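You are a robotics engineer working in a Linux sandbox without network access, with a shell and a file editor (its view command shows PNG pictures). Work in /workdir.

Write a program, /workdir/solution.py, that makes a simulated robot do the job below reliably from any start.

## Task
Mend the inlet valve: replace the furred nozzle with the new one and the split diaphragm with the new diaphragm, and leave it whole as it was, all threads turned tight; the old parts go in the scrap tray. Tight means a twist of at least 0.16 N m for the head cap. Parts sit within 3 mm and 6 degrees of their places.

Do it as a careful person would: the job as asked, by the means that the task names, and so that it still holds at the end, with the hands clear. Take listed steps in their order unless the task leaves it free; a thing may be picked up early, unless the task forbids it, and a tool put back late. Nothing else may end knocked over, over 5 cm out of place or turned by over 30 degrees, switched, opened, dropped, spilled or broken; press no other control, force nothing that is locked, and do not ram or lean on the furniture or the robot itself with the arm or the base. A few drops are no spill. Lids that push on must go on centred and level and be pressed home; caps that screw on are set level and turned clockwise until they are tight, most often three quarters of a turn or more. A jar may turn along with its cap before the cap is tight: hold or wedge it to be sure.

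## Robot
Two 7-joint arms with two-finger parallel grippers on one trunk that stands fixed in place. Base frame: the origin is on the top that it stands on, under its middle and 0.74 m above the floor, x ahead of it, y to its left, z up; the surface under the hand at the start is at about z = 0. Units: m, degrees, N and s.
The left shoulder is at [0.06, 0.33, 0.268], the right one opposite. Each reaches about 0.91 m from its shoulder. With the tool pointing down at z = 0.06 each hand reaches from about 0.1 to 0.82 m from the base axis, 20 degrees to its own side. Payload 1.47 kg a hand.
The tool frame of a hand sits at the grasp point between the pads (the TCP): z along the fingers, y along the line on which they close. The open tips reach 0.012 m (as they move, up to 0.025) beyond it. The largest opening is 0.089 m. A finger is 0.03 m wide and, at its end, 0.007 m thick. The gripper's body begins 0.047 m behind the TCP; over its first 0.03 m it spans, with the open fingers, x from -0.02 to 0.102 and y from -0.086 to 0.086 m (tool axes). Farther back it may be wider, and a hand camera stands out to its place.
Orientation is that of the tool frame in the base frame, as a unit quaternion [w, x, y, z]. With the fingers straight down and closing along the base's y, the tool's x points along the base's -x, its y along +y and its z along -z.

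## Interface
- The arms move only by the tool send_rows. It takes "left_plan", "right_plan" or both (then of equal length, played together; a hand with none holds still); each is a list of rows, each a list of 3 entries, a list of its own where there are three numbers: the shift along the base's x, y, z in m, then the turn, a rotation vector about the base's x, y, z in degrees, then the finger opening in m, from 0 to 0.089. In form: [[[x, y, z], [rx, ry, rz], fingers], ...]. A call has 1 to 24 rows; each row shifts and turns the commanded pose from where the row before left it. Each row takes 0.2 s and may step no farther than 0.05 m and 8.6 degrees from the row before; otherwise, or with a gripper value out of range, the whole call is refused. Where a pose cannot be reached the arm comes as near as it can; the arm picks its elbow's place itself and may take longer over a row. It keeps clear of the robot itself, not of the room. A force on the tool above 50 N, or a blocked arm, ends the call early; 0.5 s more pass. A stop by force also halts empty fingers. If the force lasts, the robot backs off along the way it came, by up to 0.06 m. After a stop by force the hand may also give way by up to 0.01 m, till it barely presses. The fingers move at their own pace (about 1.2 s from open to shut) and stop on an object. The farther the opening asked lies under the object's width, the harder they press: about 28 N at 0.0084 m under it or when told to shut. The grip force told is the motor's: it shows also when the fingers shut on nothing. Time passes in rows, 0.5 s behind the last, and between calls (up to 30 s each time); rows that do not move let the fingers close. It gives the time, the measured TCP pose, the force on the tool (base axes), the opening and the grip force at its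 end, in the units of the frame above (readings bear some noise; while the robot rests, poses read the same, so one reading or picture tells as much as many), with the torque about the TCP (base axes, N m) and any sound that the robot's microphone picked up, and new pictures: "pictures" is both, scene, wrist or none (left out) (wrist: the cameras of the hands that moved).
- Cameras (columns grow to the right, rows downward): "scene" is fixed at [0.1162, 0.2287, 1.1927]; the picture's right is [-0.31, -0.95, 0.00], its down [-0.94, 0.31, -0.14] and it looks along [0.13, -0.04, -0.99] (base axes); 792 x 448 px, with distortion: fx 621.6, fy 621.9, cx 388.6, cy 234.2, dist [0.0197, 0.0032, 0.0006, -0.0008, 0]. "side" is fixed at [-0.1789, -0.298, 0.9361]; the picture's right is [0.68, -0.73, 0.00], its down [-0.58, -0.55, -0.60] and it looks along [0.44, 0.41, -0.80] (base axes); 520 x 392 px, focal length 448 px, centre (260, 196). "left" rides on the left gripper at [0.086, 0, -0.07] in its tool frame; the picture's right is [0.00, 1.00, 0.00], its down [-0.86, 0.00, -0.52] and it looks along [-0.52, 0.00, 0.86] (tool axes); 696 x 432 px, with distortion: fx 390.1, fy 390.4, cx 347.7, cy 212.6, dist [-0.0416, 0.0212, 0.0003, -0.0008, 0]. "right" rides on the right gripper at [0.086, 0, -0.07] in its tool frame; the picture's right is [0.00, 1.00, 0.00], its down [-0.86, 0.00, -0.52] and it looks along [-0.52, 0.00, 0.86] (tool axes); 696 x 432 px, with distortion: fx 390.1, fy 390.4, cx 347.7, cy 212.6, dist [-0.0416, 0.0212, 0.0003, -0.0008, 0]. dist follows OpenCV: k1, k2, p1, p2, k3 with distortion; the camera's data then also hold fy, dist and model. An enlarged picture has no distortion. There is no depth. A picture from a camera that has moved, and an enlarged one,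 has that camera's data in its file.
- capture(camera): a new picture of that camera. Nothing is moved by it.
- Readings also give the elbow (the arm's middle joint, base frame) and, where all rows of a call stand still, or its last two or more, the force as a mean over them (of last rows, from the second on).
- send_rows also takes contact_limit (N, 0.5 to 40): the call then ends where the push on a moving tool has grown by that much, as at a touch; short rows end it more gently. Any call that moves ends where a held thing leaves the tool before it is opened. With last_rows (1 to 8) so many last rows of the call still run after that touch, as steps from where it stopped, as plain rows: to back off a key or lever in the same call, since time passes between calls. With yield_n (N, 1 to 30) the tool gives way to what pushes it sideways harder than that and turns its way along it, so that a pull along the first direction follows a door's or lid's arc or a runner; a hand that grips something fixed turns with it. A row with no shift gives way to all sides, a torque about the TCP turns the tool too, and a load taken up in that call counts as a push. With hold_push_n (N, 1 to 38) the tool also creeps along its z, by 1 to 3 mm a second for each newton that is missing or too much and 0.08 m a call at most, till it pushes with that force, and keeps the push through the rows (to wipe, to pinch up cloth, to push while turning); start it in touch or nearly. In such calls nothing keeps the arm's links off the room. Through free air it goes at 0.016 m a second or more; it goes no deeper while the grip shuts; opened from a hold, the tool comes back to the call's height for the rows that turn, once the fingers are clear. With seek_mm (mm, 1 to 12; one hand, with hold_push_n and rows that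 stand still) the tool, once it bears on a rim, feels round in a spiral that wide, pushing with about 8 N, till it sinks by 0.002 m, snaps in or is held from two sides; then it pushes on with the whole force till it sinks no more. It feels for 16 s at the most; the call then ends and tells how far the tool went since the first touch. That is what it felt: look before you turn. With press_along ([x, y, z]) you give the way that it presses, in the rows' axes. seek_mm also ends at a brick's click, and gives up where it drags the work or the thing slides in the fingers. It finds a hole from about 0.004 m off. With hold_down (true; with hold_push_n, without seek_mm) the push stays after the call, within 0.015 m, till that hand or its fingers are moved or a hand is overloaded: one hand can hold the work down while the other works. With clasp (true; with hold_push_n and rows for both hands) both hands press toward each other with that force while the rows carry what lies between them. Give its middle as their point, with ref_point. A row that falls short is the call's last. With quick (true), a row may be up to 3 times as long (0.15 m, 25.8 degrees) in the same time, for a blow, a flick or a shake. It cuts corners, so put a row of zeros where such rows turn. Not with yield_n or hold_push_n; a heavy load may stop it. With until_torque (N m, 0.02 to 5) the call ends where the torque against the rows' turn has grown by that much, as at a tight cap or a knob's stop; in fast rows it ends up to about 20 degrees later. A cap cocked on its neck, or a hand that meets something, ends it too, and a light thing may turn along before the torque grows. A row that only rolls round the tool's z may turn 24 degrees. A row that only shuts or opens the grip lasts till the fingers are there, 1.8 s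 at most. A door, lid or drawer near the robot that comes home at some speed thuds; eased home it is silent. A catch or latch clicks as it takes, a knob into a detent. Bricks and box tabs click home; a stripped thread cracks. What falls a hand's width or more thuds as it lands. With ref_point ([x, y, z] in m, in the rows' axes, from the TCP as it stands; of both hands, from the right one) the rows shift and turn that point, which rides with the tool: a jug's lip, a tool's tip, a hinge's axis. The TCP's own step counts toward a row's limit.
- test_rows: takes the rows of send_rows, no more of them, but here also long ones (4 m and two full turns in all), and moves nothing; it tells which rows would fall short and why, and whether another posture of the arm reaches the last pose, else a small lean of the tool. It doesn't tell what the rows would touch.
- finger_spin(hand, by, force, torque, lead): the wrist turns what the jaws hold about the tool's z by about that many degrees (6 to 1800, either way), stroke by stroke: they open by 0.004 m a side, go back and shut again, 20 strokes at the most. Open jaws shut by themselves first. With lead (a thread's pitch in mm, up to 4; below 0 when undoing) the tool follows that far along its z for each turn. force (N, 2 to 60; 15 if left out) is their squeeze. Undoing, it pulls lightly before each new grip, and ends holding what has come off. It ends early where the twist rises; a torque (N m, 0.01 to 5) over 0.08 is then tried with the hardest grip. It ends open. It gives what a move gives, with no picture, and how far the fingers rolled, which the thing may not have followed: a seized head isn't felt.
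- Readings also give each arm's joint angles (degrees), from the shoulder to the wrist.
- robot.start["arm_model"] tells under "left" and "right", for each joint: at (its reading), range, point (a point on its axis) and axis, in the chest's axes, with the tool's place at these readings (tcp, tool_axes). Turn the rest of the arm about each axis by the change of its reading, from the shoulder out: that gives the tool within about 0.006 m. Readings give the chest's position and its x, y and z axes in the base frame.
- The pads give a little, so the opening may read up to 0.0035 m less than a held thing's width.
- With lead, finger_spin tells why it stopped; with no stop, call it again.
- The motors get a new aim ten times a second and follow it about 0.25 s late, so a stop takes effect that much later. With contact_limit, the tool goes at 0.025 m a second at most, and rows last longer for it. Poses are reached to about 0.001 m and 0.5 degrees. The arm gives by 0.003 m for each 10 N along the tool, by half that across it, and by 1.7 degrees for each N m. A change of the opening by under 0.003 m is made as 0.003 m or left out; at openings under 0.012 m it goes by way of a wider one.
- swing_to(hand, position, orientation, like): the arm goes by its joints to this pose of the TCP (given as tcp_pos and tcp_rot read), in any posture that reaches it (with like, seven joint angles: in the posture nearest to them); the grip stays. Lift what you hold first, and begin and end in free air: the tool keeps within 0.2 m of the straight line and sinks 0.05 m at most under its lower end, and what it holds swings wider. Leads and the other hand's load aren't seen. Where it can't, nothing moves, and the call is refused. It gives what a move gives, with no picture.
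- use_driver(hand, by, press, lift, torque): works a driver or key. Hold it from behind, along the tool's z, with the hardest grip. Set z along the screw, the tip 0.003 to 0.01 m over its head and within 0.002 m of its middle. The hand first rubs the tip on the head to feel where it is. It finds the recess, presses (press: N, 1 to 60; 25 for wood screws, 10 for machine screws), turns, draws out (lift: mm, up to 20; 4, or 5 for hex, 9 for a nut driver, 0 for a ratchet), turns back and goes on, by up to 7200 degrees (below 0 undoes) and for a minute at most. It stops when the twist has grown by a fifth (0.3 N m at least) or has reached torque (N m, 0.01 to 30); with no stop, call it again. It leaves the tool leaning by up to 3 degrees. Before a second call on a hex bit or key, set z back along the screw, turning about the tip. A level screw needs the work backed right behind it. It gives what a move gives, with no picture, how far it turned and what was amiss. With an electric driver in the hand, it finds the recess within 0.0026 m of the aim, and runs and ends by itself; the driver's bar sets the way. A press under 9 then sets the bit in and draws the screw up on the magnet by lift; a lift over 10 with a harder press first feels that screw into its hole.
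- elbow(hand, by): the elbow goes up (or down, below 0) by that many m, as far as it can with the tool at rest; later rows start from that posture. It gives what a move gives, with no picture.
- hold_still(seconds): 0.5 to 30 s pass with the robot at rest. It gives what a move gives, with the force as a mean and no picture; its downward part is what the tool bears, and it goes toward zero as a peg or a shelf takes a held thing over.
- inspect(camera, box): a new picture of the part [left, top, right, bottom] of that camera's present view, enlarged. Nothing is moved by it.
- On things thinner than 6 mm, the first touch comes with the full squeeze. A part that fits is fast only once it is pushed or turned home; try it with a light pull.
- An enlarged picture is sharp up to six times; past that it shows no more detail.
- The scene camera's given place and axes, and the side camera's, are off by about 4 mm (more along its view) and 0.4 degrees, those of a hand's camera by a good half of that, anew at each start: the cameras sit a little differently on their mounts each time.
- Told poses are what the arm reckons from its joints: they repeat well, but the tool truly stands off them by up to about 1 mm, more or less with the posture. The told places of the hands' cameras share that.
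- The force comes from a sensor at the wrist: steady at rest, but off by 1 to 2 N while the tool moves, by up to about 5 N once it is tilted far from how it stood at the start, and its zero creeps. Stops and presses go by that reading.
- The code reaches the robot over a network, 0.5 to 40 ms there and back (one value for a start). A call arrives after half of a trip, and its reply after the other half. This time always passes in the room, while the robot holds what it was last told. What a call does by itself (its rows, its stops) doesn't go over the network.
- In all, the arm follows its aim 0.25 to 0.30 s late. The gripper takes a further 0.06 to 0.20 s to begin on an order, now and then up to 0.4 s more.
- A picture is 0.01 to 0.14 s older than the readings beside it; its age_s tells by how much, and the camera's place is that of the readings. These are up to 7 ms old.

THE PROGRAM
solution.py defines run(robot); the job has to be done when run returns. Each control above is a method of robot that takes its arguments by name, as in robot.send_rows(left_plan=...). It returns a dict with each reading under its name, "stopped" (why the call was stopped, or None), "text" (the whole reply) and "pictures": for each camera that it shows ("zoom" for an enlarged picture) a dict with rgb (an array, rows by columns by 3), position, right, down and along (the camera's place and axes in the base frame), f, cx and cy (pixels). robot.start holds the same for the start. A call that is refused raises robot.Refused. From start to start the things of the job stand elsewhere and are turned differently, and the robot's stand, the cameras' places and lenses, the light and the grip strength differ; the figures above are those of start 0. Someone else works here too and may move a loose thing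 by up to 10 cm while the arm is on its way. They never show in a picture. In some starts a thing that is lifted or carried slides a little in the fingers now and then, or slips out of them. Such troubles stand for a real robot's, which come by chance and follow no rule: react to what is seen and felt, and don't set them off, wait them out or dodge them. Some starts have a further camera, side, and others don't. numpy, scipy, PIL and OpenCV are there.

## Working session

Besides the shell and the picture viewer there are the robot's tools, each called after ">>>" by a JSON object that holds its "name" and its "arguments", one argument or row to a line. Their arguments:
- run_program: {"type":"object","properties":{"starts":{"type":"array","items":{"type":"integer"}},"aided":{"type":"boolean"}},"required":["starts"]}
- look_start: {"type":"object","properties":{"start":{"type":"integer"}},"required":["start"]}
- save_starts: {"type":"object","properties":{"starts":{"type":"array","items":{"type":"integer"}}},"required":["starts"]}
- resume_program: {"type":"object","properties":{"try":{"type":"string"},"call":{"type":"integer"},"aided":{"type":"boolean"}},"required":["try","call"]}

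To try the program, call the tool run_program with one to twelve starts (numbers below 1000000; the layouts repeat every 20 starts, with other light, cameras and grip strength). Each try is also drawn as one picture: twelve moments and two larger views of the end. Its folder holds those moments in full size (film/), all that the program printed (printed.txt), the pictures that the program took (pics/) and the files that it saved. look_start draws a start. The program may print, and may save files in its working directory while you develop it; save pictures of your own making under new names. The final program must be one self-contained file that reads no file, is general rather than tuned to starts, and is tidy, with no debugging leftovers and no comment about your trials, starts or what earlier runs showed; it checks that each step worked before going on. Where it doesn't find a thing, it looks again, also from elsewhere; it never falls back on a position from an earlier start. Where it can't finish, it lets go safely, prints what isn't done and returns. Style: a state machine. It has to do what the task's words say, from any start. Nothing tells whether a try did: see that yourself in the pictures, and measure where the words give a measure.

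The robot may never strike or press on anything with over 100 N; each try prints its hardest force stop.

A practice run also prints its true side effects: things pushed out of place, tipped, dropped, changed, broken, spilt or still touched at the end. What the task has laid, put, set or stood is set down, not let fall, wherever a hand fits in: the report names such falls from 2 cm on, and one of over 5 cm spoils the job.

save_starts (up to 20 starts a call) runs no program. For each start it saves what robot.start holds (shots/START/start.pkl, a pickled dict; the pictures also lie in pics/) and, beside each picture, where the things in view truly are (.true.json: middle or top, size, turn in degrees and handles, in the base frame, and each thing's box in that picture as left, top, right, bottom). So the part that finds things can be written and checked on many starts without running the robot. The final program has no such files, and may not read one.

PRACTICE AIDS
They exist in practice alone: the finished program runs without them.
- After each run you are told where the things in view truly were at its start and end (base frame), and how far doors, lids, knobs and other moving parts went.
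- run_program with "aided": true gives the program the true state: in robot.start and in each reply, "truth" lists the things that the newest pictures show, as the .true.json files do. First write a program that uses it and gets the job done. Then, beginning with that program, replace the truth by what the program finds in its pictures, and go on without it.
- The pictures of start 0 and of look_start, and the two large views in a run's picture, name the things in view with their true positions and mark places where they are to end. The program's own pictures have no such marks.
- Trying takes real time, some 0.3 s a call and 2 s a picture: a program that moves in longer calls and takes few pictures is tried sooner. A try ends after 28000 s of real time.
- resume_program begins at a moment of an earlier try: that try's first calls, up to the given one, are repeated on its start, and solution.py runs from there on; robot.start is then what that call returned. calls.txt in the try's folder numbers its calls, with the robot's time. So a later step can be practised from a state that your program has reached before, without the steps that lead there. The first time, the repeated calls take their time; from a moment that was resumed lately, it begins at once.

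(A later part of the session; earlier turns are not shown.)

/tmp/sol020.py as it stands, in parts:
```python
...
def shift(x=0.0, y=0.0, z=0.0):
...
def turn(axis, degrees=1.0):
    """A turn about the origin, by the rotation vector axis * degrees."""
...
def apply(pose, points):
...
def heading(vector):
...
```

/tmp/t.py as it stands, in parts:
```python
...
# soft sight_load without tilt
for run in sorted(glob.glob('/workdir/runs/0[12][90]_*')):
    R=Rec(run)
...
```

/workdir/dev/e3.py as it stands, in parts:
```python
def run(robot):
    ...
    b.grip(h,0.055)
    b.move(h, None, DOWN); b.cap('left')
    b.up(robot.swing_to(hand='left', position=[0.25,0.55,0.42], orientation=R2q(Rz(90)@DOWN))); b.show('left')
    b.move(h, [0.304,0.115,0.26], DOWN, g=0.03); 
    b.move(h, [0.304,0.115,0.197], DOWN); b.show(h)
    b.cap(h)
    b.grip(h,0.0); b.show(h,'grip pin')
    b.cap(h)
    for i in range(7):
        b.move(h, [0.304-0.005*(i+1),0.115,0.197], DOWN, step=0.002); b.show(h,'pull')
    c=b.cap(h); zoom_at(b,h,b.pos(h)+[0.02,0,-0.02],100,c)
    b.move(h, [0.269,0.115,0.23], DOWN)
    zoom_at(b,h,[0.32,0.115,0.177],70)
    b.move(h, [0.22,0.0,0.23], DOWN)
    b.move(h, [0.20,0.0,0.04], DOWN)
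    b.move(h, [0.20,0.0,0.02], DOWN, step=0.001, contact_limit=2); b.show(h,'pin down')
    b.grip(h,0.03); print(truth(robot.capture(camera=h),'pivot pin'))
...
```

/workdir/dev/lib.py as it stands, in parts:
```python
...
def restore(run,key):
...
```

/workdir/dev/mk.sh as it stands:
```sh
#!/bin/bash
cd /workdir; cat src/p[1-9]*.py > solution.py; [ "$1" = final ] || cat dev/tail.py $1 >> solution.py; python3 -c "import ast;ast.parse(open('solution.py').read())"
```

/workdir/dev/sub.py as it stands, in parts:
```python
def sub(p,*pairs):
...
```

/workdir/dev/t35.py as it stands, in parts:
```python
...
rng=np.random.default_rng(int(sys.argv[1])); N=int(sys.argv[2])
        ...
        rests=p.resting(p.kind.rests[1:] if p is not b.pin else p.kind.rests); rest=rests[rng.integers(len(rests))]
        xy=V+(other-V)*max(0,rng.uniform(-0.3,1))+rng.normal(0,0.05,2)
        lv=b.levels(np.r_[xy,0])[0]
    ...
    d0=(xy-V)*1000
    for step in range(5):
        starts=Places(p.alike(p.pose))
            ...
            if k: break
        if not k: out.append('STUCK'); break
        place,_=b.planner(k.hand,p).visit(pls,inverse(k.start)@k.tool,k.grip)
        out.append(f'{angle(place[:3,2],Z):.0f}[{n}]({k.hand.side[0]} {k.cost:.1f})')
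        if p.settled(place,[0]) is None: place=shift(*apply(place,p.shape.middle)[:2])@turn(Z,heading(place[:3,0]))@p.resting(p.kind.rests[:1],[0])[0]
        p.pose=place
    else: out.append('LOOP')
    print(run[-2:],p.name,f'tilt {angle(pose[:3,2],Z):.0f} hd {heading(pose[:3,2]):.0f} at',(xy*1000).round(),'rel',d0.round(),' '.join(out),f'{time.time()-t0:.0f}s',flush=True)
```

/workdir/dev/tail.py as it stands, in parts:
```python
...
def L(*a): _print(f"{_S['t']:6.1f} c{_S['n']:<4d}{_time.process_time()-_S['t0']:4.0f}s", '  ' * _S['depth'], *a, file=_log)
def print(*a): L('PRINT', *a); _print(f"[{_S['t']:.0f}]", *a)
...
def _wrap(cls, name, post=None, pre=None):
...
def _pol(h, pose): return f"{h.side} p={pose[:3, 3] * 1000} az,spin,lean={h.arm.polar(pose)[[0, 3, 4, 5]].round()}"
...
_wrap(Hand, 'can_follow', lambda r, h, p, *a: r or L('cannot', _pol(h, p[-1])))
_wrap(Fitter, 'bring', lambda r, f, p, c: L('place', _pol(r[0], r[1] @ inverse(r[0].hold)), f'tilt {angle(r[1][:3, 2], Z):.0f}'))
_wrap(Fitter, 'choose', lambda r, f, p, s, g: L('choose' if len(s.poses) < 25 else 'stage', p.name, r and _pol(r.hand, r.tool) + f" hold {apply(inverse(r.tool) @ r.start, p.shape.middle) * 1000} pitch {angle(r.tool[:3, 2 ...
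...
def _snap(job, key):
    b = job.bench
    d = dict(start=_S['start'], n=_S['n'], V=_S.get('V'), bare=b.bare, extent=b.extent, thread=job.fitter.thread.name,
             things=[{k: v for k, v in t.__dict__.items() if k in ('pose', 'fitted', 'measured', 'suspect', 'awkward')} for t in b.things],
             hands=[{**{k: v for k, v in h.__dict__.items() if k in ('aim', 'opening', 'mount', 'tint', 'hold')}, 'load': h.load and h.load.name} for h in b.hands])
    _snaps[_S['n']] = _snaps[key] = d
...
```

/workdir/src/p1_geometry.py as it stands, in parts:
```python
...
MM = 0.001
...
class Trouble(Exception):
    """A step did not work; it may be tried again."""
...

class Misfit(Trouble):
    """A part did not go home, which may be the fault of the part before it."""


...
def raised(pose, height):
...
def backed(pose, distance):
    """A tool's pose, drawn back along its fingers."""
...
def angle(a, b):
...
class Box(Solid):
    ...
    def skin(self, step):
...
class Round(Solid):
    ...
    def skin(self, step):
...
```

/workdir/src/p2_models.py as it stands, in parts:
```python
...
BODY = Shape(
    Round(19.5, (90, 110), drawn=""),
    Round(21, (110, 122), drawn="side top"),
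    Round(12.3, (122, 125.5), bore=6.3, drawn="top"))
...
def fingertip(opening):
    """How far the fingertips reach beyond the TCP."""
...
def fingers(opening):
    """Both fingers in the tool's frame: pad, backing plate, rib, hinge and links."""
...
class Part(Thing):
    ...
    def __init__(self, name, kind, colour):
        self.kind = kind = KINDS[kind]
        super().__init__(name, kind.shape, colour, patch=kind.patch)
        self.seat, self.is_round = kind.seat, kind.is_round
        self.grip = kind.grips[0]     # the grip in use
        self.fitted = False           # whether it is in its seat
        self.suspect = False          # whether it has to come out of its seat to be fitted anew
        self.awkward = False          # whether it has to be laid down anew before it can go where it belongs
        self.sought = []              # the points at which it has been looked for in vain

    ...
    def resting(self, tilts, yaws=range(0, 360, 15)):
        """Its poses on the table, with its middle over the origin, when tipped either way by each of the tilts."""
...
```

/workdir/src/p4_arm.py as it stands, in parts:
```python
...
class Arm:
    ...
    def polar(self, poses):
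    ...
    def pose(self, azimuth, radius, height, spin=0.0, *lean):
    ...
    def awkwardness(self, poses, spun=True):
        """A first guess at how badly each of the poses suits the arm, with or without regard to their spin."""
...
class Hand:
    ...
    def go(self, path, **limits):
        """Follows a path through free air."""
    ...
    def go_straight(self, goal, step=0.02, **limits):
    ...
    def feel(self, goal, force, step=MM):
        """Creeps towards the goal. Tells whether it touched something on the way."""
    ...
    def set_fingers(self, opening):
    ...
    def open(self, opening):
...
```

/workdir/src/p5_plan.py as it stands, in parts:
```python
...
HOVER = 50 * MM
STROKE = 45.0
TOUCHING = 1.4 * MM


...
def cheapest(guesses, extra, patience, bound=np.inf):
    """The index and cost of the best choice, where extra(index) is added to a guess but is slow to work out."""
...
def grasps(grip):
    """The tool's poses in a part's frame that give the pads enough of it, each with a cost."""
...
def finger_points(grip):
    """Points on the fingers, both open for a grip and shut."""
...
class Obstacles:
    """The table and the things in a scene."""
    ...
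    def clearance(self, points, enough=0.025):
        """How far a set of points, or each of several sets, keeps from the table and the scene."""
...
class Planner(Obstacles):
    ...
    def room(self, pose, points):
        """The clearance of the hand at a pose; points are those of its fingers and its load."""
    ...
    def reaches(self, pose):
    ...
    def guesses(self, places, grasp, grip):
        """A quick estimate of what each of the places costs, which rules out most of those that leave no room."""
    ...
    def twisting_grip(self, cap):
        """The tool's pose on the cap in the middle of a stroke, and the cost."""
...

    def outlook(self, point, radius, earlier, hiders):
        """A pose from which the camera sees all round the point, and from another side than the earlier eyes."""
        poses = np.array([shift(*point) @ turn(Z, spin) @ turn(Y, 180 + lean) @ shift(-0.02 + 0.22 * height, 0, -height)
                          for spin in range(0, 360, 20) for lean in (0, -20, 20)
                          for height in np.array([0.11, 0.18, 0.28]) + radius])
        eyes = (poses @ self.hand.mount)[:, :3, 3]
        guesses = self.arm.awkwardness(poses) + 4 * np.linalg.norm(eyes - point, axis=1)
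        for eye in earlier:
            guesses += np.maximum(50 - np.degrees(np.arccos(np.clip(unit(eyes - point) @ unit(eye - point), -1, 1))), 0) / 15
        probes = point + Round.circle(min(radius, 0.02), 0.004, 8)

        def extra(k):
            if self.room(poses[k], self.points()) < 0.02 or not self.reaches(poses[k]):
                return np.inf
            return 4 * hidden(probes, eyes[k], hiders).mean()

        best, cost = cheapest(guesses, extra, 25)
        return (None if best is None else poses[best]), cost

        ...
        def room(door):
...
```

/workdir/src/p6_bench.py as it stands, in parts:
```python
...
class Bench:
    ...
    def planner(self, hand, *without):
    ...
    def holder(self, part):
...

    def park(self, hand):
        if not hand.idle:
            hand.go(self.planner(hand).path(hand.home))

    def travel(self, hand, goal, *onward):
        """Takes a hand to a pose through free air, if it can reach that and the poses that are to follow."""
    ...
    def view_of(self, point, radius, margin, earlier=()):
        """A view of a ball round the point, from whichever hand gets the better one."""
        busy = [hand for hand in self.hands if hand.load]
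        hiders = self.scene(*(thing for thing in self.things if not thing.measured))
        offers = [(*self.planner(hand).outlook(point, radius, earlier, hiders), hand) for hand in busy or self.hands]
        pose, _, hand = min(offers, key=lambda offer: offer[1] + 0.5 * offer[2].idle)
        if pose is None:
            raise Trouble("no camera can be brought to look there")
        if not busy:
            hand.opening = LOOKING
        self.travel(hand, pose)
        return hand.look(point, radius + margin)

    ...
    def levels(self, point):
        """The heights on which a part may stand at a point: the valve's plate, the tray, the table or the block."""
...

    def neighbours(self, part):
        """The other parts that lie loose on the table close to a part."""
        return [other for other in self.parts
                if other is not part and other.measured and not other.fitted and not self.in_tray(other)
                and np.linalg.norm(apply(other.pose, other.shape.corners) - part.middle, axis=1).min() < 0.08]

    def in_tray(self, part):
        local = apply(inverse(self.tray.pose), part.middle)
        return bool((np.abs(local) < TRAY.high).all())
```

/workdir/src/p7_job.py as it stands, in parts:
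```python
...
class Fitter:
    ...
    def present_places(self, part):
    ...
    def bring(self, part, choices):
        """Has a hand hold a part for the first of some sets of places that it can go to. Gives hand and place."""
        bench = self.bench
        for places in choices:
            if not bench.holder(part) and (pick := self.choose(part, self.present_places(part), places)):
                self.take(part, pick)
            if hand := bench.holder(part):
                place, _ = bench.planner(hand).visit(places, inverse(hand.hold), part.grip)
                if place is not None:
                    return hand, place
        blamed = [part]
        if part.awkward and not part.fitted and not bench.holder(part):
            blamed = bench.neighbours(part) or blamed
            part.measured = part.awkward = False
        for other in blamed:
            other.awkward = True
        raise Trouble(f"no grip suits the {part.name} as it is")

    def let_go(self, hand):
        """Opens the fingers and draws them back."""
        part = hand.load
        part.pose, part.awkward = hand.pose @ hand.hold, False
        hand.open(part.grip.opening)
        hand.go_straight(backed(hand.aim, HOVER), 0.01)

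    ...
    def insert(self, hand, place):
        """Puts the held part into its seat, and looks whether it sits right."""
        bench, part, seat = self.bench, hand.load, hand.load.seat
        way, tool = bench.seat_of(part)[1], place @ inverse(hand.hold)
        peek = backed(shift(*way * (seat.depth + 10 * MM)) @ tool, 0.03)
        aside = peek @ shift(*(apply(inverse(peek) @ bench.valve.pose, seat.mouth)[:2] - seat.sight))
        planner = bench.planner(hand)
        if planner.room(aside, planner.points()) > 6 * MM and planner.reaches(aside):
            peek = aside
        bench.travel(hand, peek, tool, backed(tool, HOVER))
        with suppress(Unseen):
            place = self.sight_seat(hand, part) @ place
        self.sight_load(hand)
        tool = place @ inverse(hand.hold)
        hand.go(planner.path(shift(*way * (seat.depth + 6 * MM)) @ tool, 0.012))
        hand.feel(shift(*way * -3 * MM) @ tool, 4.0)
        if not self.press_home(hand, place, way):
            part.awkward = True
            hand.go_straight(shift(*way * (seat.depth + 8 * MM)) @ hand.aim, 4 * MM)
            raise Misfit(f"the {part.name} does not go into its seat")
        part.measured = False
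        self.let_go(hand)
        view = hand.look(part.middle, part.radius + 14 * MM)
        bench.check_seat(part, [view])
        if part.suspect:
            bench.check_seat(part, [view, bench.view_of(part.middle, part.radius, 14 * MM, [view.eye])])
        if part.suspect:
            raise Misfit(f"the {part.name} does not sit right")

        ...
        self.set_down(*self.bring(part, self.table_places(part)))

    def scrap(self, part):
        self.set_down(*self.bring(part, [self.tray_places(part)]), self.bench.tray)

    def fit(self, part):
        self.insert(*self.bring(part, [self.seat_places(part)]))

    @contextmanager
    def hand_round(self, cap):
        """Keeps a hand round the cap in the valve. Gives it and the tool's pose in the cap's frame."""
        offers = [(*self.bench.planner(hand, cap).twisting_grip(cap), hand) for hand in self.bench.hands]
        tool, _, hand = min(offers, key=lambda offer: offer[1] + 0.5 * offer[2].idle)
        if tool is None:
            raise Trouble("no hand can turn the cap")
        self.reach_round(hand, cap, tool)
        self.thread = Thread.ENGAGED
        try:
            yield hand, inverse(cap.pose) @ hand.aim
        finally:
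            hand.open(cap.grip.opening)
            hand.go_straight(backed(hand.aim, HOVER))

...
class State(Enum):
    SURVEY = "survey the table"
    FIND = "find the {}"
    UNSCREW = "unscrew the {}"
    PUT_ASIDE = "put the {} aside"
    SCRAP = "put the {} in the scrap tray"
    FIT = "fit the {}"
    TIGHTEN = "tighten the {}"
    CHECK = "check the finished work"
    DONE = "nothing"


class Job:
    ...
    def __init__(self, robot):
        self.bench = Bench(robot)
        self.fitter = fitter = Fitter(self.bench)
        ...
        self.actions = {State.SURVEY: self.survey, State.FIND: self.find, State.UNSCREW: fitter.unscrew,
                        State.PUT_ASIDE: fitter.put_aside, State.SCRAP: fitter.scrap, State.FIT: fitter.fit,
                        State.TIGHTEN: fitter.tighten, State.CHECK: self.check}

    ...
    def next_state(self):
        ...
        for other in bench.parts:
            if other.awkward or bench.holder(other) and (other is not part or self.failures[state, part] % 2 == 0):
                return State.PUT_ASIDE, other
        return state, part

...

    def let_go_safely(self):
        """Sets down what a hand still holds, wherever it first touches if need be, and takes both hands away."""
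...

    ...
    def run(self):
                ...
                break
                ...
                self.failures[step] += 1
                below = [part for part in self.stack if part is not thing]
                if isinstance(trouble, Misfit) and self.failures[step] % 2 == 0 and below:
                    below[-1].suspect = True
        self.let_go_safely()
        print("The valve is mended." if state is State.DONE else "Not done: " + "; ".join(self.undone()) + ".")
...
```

```bash
cd /workdir; sed -i "s#runs/0\[12\]\[90\]_\*')#runs/019_*')+glob.glob('/workdir/runs/020_*')#" /tmp/t.py; python3 /tmp/t.py; echo; cat > /tmp/t2.py <<'EOF'
exec(open('/workdir/dev/lib.py').read())
job=restore('019_start47','FIT float arm'); b=job.bench; f=job.fitter; p=b.float
p.pose=shift(.313,-.002,.006)@turn(Z,126+90)@p.resting((90,),[0])[1]
print(heading(p.pose[:3,2]), b.valve.pose[:2,3], apply(p.pose,p.patch.middle), apply(p.pose,(-.06,0,.068)))
for g in p.kind.grips[1:]:
  P,C=grasps(g); print(len(P))
  for h in b.hands:
    pl=b.planner(h,p); st=f.present_places(p)
    G=np.array([pl.guesses(st,x,g).min() for x in P]); k=np.argmin(G+C); t=p.pose@P[k]
    print(h.side,G.min(),h.arm.polar(t).round(2),pl.room(t,finger_points(g)),pl.reaches(t))
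EOF
python3 /tmp/t2.py
```

```text
0.80:-0.3(-0.5) 0.63:-0.5(-0.5) 0.71:-0.2(-1.1) 0.55:-1.1(0.2) 0.78:-0.4(0.7) 0.69:0.6(0.0) 0.65:0.8(0.0) 0.61:-1.0(-0.8) 0.79:1.1(-0.3) 0.72:-0.4(-1.3) 0.83:1.6(0.7) 0.71:0.4(-1.0) 0.55:0.1(0.0) 0.75:-0.5(-0.2) 0.74:0.2(-1.0) 0.76:0.5(-0.1) 0.54:0.2(0.6) 0.41:-3.3(-1.1) 0.71:0.2(-0.9) 0.71:0.3(-0.3) 0.70:0.5(-0.4) 0.76:-0.7(-0.4) 0.70:1.0(-0.1) 0.78:-0.6(-0.5) 0.78:0.1(-0.5) 0.71:0.0(0.8) 0.68:3.3(-0.3) 0.77:0.0(0.1) 0.81:-0.2(-0.7) 0.58:-0.2(-0.2) 0.70:0.1(0.1) 0.61:0.0(-0.6) 0.65:0.7(0.0) 0.55:-0.1(-0.5) 0.60:0.4(-0.1) 0.64:0.5(-0.4) 0.73:-0.7(0.3) 0.81:-0.1(0.4) 0.74:0.5(0.7) 0.67:-0.5(-0.3) 0.56:0.2(-0.5) 0.83:1.3(-0.3) 0.74:-0.5(-0.2) 0.55:-1.5(-0.0) 0.63:-0.8(-0.6) 0.66:-0.2(-0.6) 0.45:-3.1(-0.2) 0.66:-1.2(-0.7) 0.81:-0.1(-0.4) 0.81:0.4(-0.3) 0.67:0.2(-0.3) 
126.0 [0.33 0.08] [ 0.27 -0.04  0.03] [0.3  0.03 0.03]
130
right 0.021502911005318127 [ 55.88   0.43   0.05 -19.88   0.     0.  ] -0.019259043182036594 True
left 0.09460433027808436 [-50.91   0.39   0.05  86.91  -0.     0.  ] -0.019259043182036594 True
130
right inf [ 56.15   0.43   0.01 -20.15 -75.64 163.33] -0.2852046153846153 False
left inf [ -51.8     0.39    0.01   87.8  -132.07 -122.3 ] -0.2852046153846153 False
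```

```bash
cd /workdir; cat > /tmp/ed.py <<'EOF'
exec(open('/workdir/dev/sub.py').read())
sub('src/p1_geometry.py',('''class Misfit(Trouble):''','''class NoGrip(Trouble):
    """No grip takes a part from where it is to where it has to go."""


class Misfit(Trouble):'''))
sub('src/p2_models.py',("""        self.awkward = False          # whether it has to be laid down anew before it can go where it belongs
""","""        self.remedy = None            # the state that it has to go through before it can go where it belongs
"""))
sub('src/p5_plan.py',("STROKE = 45.0\n","STROKE = 45.0\nPUSH = 70 * MM\n"),
('''    def outlook(self''','''    def push(self, part):
        """The first and last pose of a push with shut fingers that takes a part into the open, and its cost."""
        points, itself = fingers(0.0).skin(5 * MM), Obstacles([(part.shape, part.pose)])
        body, patch = apply(part.pose, part.shape.skin(6 * MM)), apply(part.pose, part.patch.corners)
        middle, pushes, costs = patch.mean(0), [], []
        for yaw in range(0, 360, 20):
            way = turn(Z, yaw)[:3, 0]
            if self.clearance(body + 3 * MM * Z + np.outer(np.linspace(0, PUSH, 8), way)[:, None]).min() < 0:
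                continue
            behind = middle + way * (((patch - middle) @ way).min() - 16 * MM)
            openness = self.clearance(np.array([[*(middle + way * PUSH)[:2], 0.1]]), 0.1)
            for sideways, forwards, spin in itertools.product(range(-50, 51, 25), (-50, -25, 0), (-90, 90)):
                pose = (shift(*behind) @ turn(Z, yaw) @ turn((sideways, forwards, 0)) @ turn(Z, spin) @ turn(X, 180)
                        @ shift(z=-fingertip(0.0)))
                pose = raised(pose, patch[:, 2].min() + 3 * MM - apply(pose, points)[:, 2].min())
                pushes.append([backed(pose, HOVER), pose, *(shift(*way * PUSH * k / 3) @ pose for k in (1, 2, 3))])
                costs.append(self.arm.awkwardness(pose) - 40 * openness)

        def extra(k):
            clear = (itself.clearance(apply(pushes[k][1], points)) > 2 * MM
                     and all(self.room(pose, points) > TOUCHING and self.reaches(pose) for pose in pushes[k]))
            return 0.0 if clear else np.inf

        best, cost = cheapest(np.array(costs), extra, 0)
        return (None if best is None else (pushes[best][1], pushes[best][-1])), cost

    def outlook(self'''))
s=open('/workdir/src/p6_bench.py').read()
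a=s.index("    def neighbours("); b=s.index("    def in_tray(")
s=s[:a]+s[b:]
open('/workdir/src/p6_bench.py','w').write(s)
sub('src/p6_bench.py',('''    def park(self, hand):''','''    def best_hand(self, plan):
        """The hand for which plan(hand) gives the cheapest result, and that result, which may be None."""
        offers = [(*plan(hand), hand) for hand in [hand for hand in self.hands if hand.load] or self.hands]
        result, _, hand = min(offers, key=lambda offer: offer[1] + 0.5 * offer[2].idle)
        return hand, result

    def park(self, hand):'''),
('''        busy = [hand for hand in self.hands if hand.load]
''',''),
('''        offers = [(*self.planner(hand).outlook(point, radius, earlier, hiders), hand) for hand in busy or self.hands]
        pose, _, hand = min(offers, key=lambda offer: offer[1] + 0.5 * offer[2].idle)
''','''        hand, pose = self.best_hand(lambda hand: self.planner(hand).outlook(point, radius, earlier, hiders))
'''),("        if not busy:\n","        if not hand.load:\n"))
sub('src/p7_job.py',
('''        blamed = [part]
        if part.awkward and not part.fitted and not bench.holder(part):
            blamed = bench.neighbours(part) or blamed
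            part.measured = part.awkward = False
        for other in blamed:
            other.awkward = True
        raise Trouble(f"no grip''','''        raise NoGrip(f"no grip'''),
("part.pose, part.awkward = hand.pose @ hand.hold, False","part.pose, part.remedy = hand.pose @ hand.hold, None"),
("            part.awkward = True\n",""),
('''    @contextmanager
''','''    def push(self, part):
        """Pushes a part that cannot be taken where it lies along the table, with the shut fingers."""
        part.remedy = None
        hand, poses = self.bench.best_hand(lambda hand: self.bench.planner(hand, part).push(part))
        if poses is None:
            part.measured = False
            raise Trouble(f"no hand gets behind the {part.name}")
        start, end = poses
        hand.set_fingers(0.0)
        self.bench.travel(hand, backed(start, HOVER), start, end)
        part.measured = False
        if not hand.feel(start, 4.0, 4 * MM):
            hand.feel(end, 8.0, 4 * MM)
            part.pose = shift(*(hand.pose - start)[:2, 3] * 0.8) @ part.pose
        hand.go_straight(backed(hand.aim, HOVER), 0.01)

    @contextmanager
'''),
('''        offers = [(*self.bench.planner(hand, cap).twisting_grip(cap), hand) for hand in self.bench.hands]
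        tool, _, hand = min(offers, key=lambda offer: offer[1] + 0.5 * offer[2].idle)
''','''        hand, tool = self.bench.best_hand(lambda hand: self.bench.planner(hand, cap).twisting_grip(cap))
'''),
('''    SCRAP = "put''','''    PUSH = "push the {} into the open"
    SCRAP = "put'''),
('''State.PUT_ASIDE: fitter.put_aside, State.SCRAP: fitter.scrap, State.FIT: fitter.fit,
                        State.TIGHTEN''','''State.PUT_ASIDE: fitter.put_aside, State.PUSH: fitter.push, State.SCRAP: fitter.scrap,
                        State.FIT: fitter.fit, State.TIGHTEN'''),
('''            if other.awkward or bench.holder(other) and (other is not part or self.failures[state, part] % 2 == 0):
                return State.PUT_ASIDE, other
''','''            if other.remedy:
                return other.remedy, other
            if bench.holder(other) and (other is not part or self.failures[state, part] % 2 == 0):
                return State.PUT_ASIDE, other
'''),
('''    def let_go_safely(self):''','''    def react(self, state, part, trouble):
        """Notes what a failure with a part calls for, beyond another try."""
        count, below = self.failures[state, part], [other for other in self.stack if other is not part]
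        if isinstance(trouble, Misfit) and count % 2 == 0 and below:
            below[-1].suspect = True
        if state not in (State.PUT_ASIDE, State.SCRAP, State.FIT) or part.fitted:
            return
        stuck = count % 3 == 0 or (isinstance(trouble, NoGrip) and state is State.PUT_ASIDE)
        if stuck and not self.bench.holder(part) and part.middle[2] < BODY.low[2]:
            part.remedy = State.PUSH
        elif isinstance(trouble, (NoGrip, Misfit)):
            part.remedy = State.PUT_ASIDE

    def let_go_safely(self):'''),
('''                below = [part for part in self.stack if part is not thing]
                if isinstance(trouble, Misfit) and self.failures[step] % 2 == 0 and below:
                    below[-1].suspect = True
''','''                self.react(state, thing, trouble)
'''))
sub('dev/tail.py',(", 'awkward')",")"),("_wrap(Fitter, 'bring'","_wrap(Planner, 'push', lambda r, pl, p: L('push', r[0] and (_pol(pl.hand, r[0][0]), (r[0][1] - r[0][0])[:2, 3] * 1000), r[1]))\n_wrap(Fitter, 'bring'"))
sub('dev/t35.py',("""        if not k: out.append('STUCK'); break
""","""        if not k:
            h,ps=b.best_hand(lambda h: b.planner(h,p).push(p))
            if ps is None: out.append('STUCK'); break
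            out.append(f'PUSH({h.side[0]} {heading((ps[1]-ps[0])[:3,3]):.0f} lean {angle(ps[0][:3,2],-Z):.0f})')
            p.pose=shift(*(ps[1]-ps[0])[:2,3]*0.85)@p.pose; p.pose=raised(p.pose,b.levels(p.middle)[0]-apply(p.pose,p.shape.corners)[:,2].min()); continue
"""),("range(5)","range(7)"),("+rng.normal(0,0.05,2)","*float(os.environ.get('FAR',1))+rng.normal(0,0.05,2)+(0,-0.05)"))
EOF
python3 /tmp/ed.py; grep -n awkward[^n] src/*.py; export FAR=0.2; (timeout 450 python3 dev/t35.py 2 12 "FIT float arm" "FIT pivot pin" > /tmp/o1.txt 2>&1 &) ; timeout 450 python3 dev/t35.py 3 20 "FIT head cap" "FIT new nozzle" "SCRAP furred nozzle" "SCRAP split diaphragm"; cat /tmp/o1.txt
```

```text
42 head cap tilt 90 hd -86 at [301.  46.] rel [ 21. -78.] 90[2](l 4.0) GO(l 3.4) 47s
29 new nozzle tilt 90 hd 161 at [ 210. -118.] rel [-20. -92.] STUCK 6s
38 furred nozzle tilt 90 hd -4 at [309.  18.] rel [ -20. -107.] GO(r 5.5) 1s
40 split diaphragm tilt 180 hd -169 at [419.  78.] rel [ 90. -96.] GO(r 0.6) 7s
35 new nozzle tilt 90 hd -25 at [ 369. -158.] rel [  39. -182.] 90[1](r 1.6) 0[0](r 5.1) GO(r 0.5) 12s
34 furred nozzle tilt 90 hd -95 at [310. -50.] rel [ 30. -75.] GO(r 4.3) 2s
48 split diaphragm tilt 135 hd -90 at [ 172. -142.] rel [  -9. -117.] STUCK 4s
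37 head cap tilt 90 hd -49 at [243. -18.] rel [-38. -43.] 90[2](r 3.2) GO(r 3.4) 22s
47 new nozzle tilt 90 hd 144 at [248.  28.] rel [-82. -47.] 0[0](r 5.3) GO(r 0.5) 3s
26 furred nozzle tilt 90 hd -137 at [292. -19.] rel [ -38. -194.] GO(r 1.8) 1s
31 split diaphragm tilt 135 hd -138 at [271. -94.] rel [  -9. -119.] STUCK 4s
27 head cap tilt 90 hd -134 at [348. 182.] rel [ 17. 108.] GO(l 6.0) 3s
47 new nozzle tilt 90 hd 167 at [290.  94.] rel [-40.  19.] 0[0](r 5.1) GO(r 0.5) 3s
35 furred nozzle tilt 90 hd -49 at [340. -38.] rel [ 10. -63.] STUCK 6s
35 split diaphragm tilt 180 hd 129 at [391.  13.] rel [ 61. -12.] GO(r 0.6) 2s
37 furred nozzle tilt 90 hd -100 at [315. -92.] rel [  35. -117.] 90[1](r 4.1) GO(r 2.1) 12s
20 split diaphragm tilt 135 hd -163 at [222.  85.] rel [-107.  -90.] GO(r 2.5) 2s
47 float arm tilt 90 hd -9 at [372.  35.] rel [ 42. -41.] STUCK 4s
59 pivot pin tilt 90 hd -171 at [ 358. -229.] rel [ 128. -154.] GO(r 1.9) 1s
49 float arm tilt 90 hd -129 at [292.  33.] rel [61. 58.] PUSH(r 20 lean 35) 26[1](r 3.6) GO(r 0.5) 4s
47 pivot pin tilt 90 hd -23 at [363.  15.] rel [ 32. -60.] PUSH(r 60 lean 50) STUCK 11s
37 float arm tilt 90 hd 142 at [353. -35.] rel [ 72. -60.] PUSH(r 80 lean 25) PUSH(r -60 lean 25) 26[1](r 5.5) GO(r 2.8) 8s
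42 pivot pin tilt 90 hd 77 at [320.  71.] rel [ 40. -54.] 90[0](r 6.5) GO(l 1.6) 4s
32 float arm tilt 90 hd 79 at [ 348. -150.] rel [  18. -125.] PUSH(r 60 lean 35) STUCK 5s
49 pivot pin tilt 0 hd 0 at [288. -19.] rel [57.  6.] 50[1](r 1.8) GO(r 1.7) 4s
```

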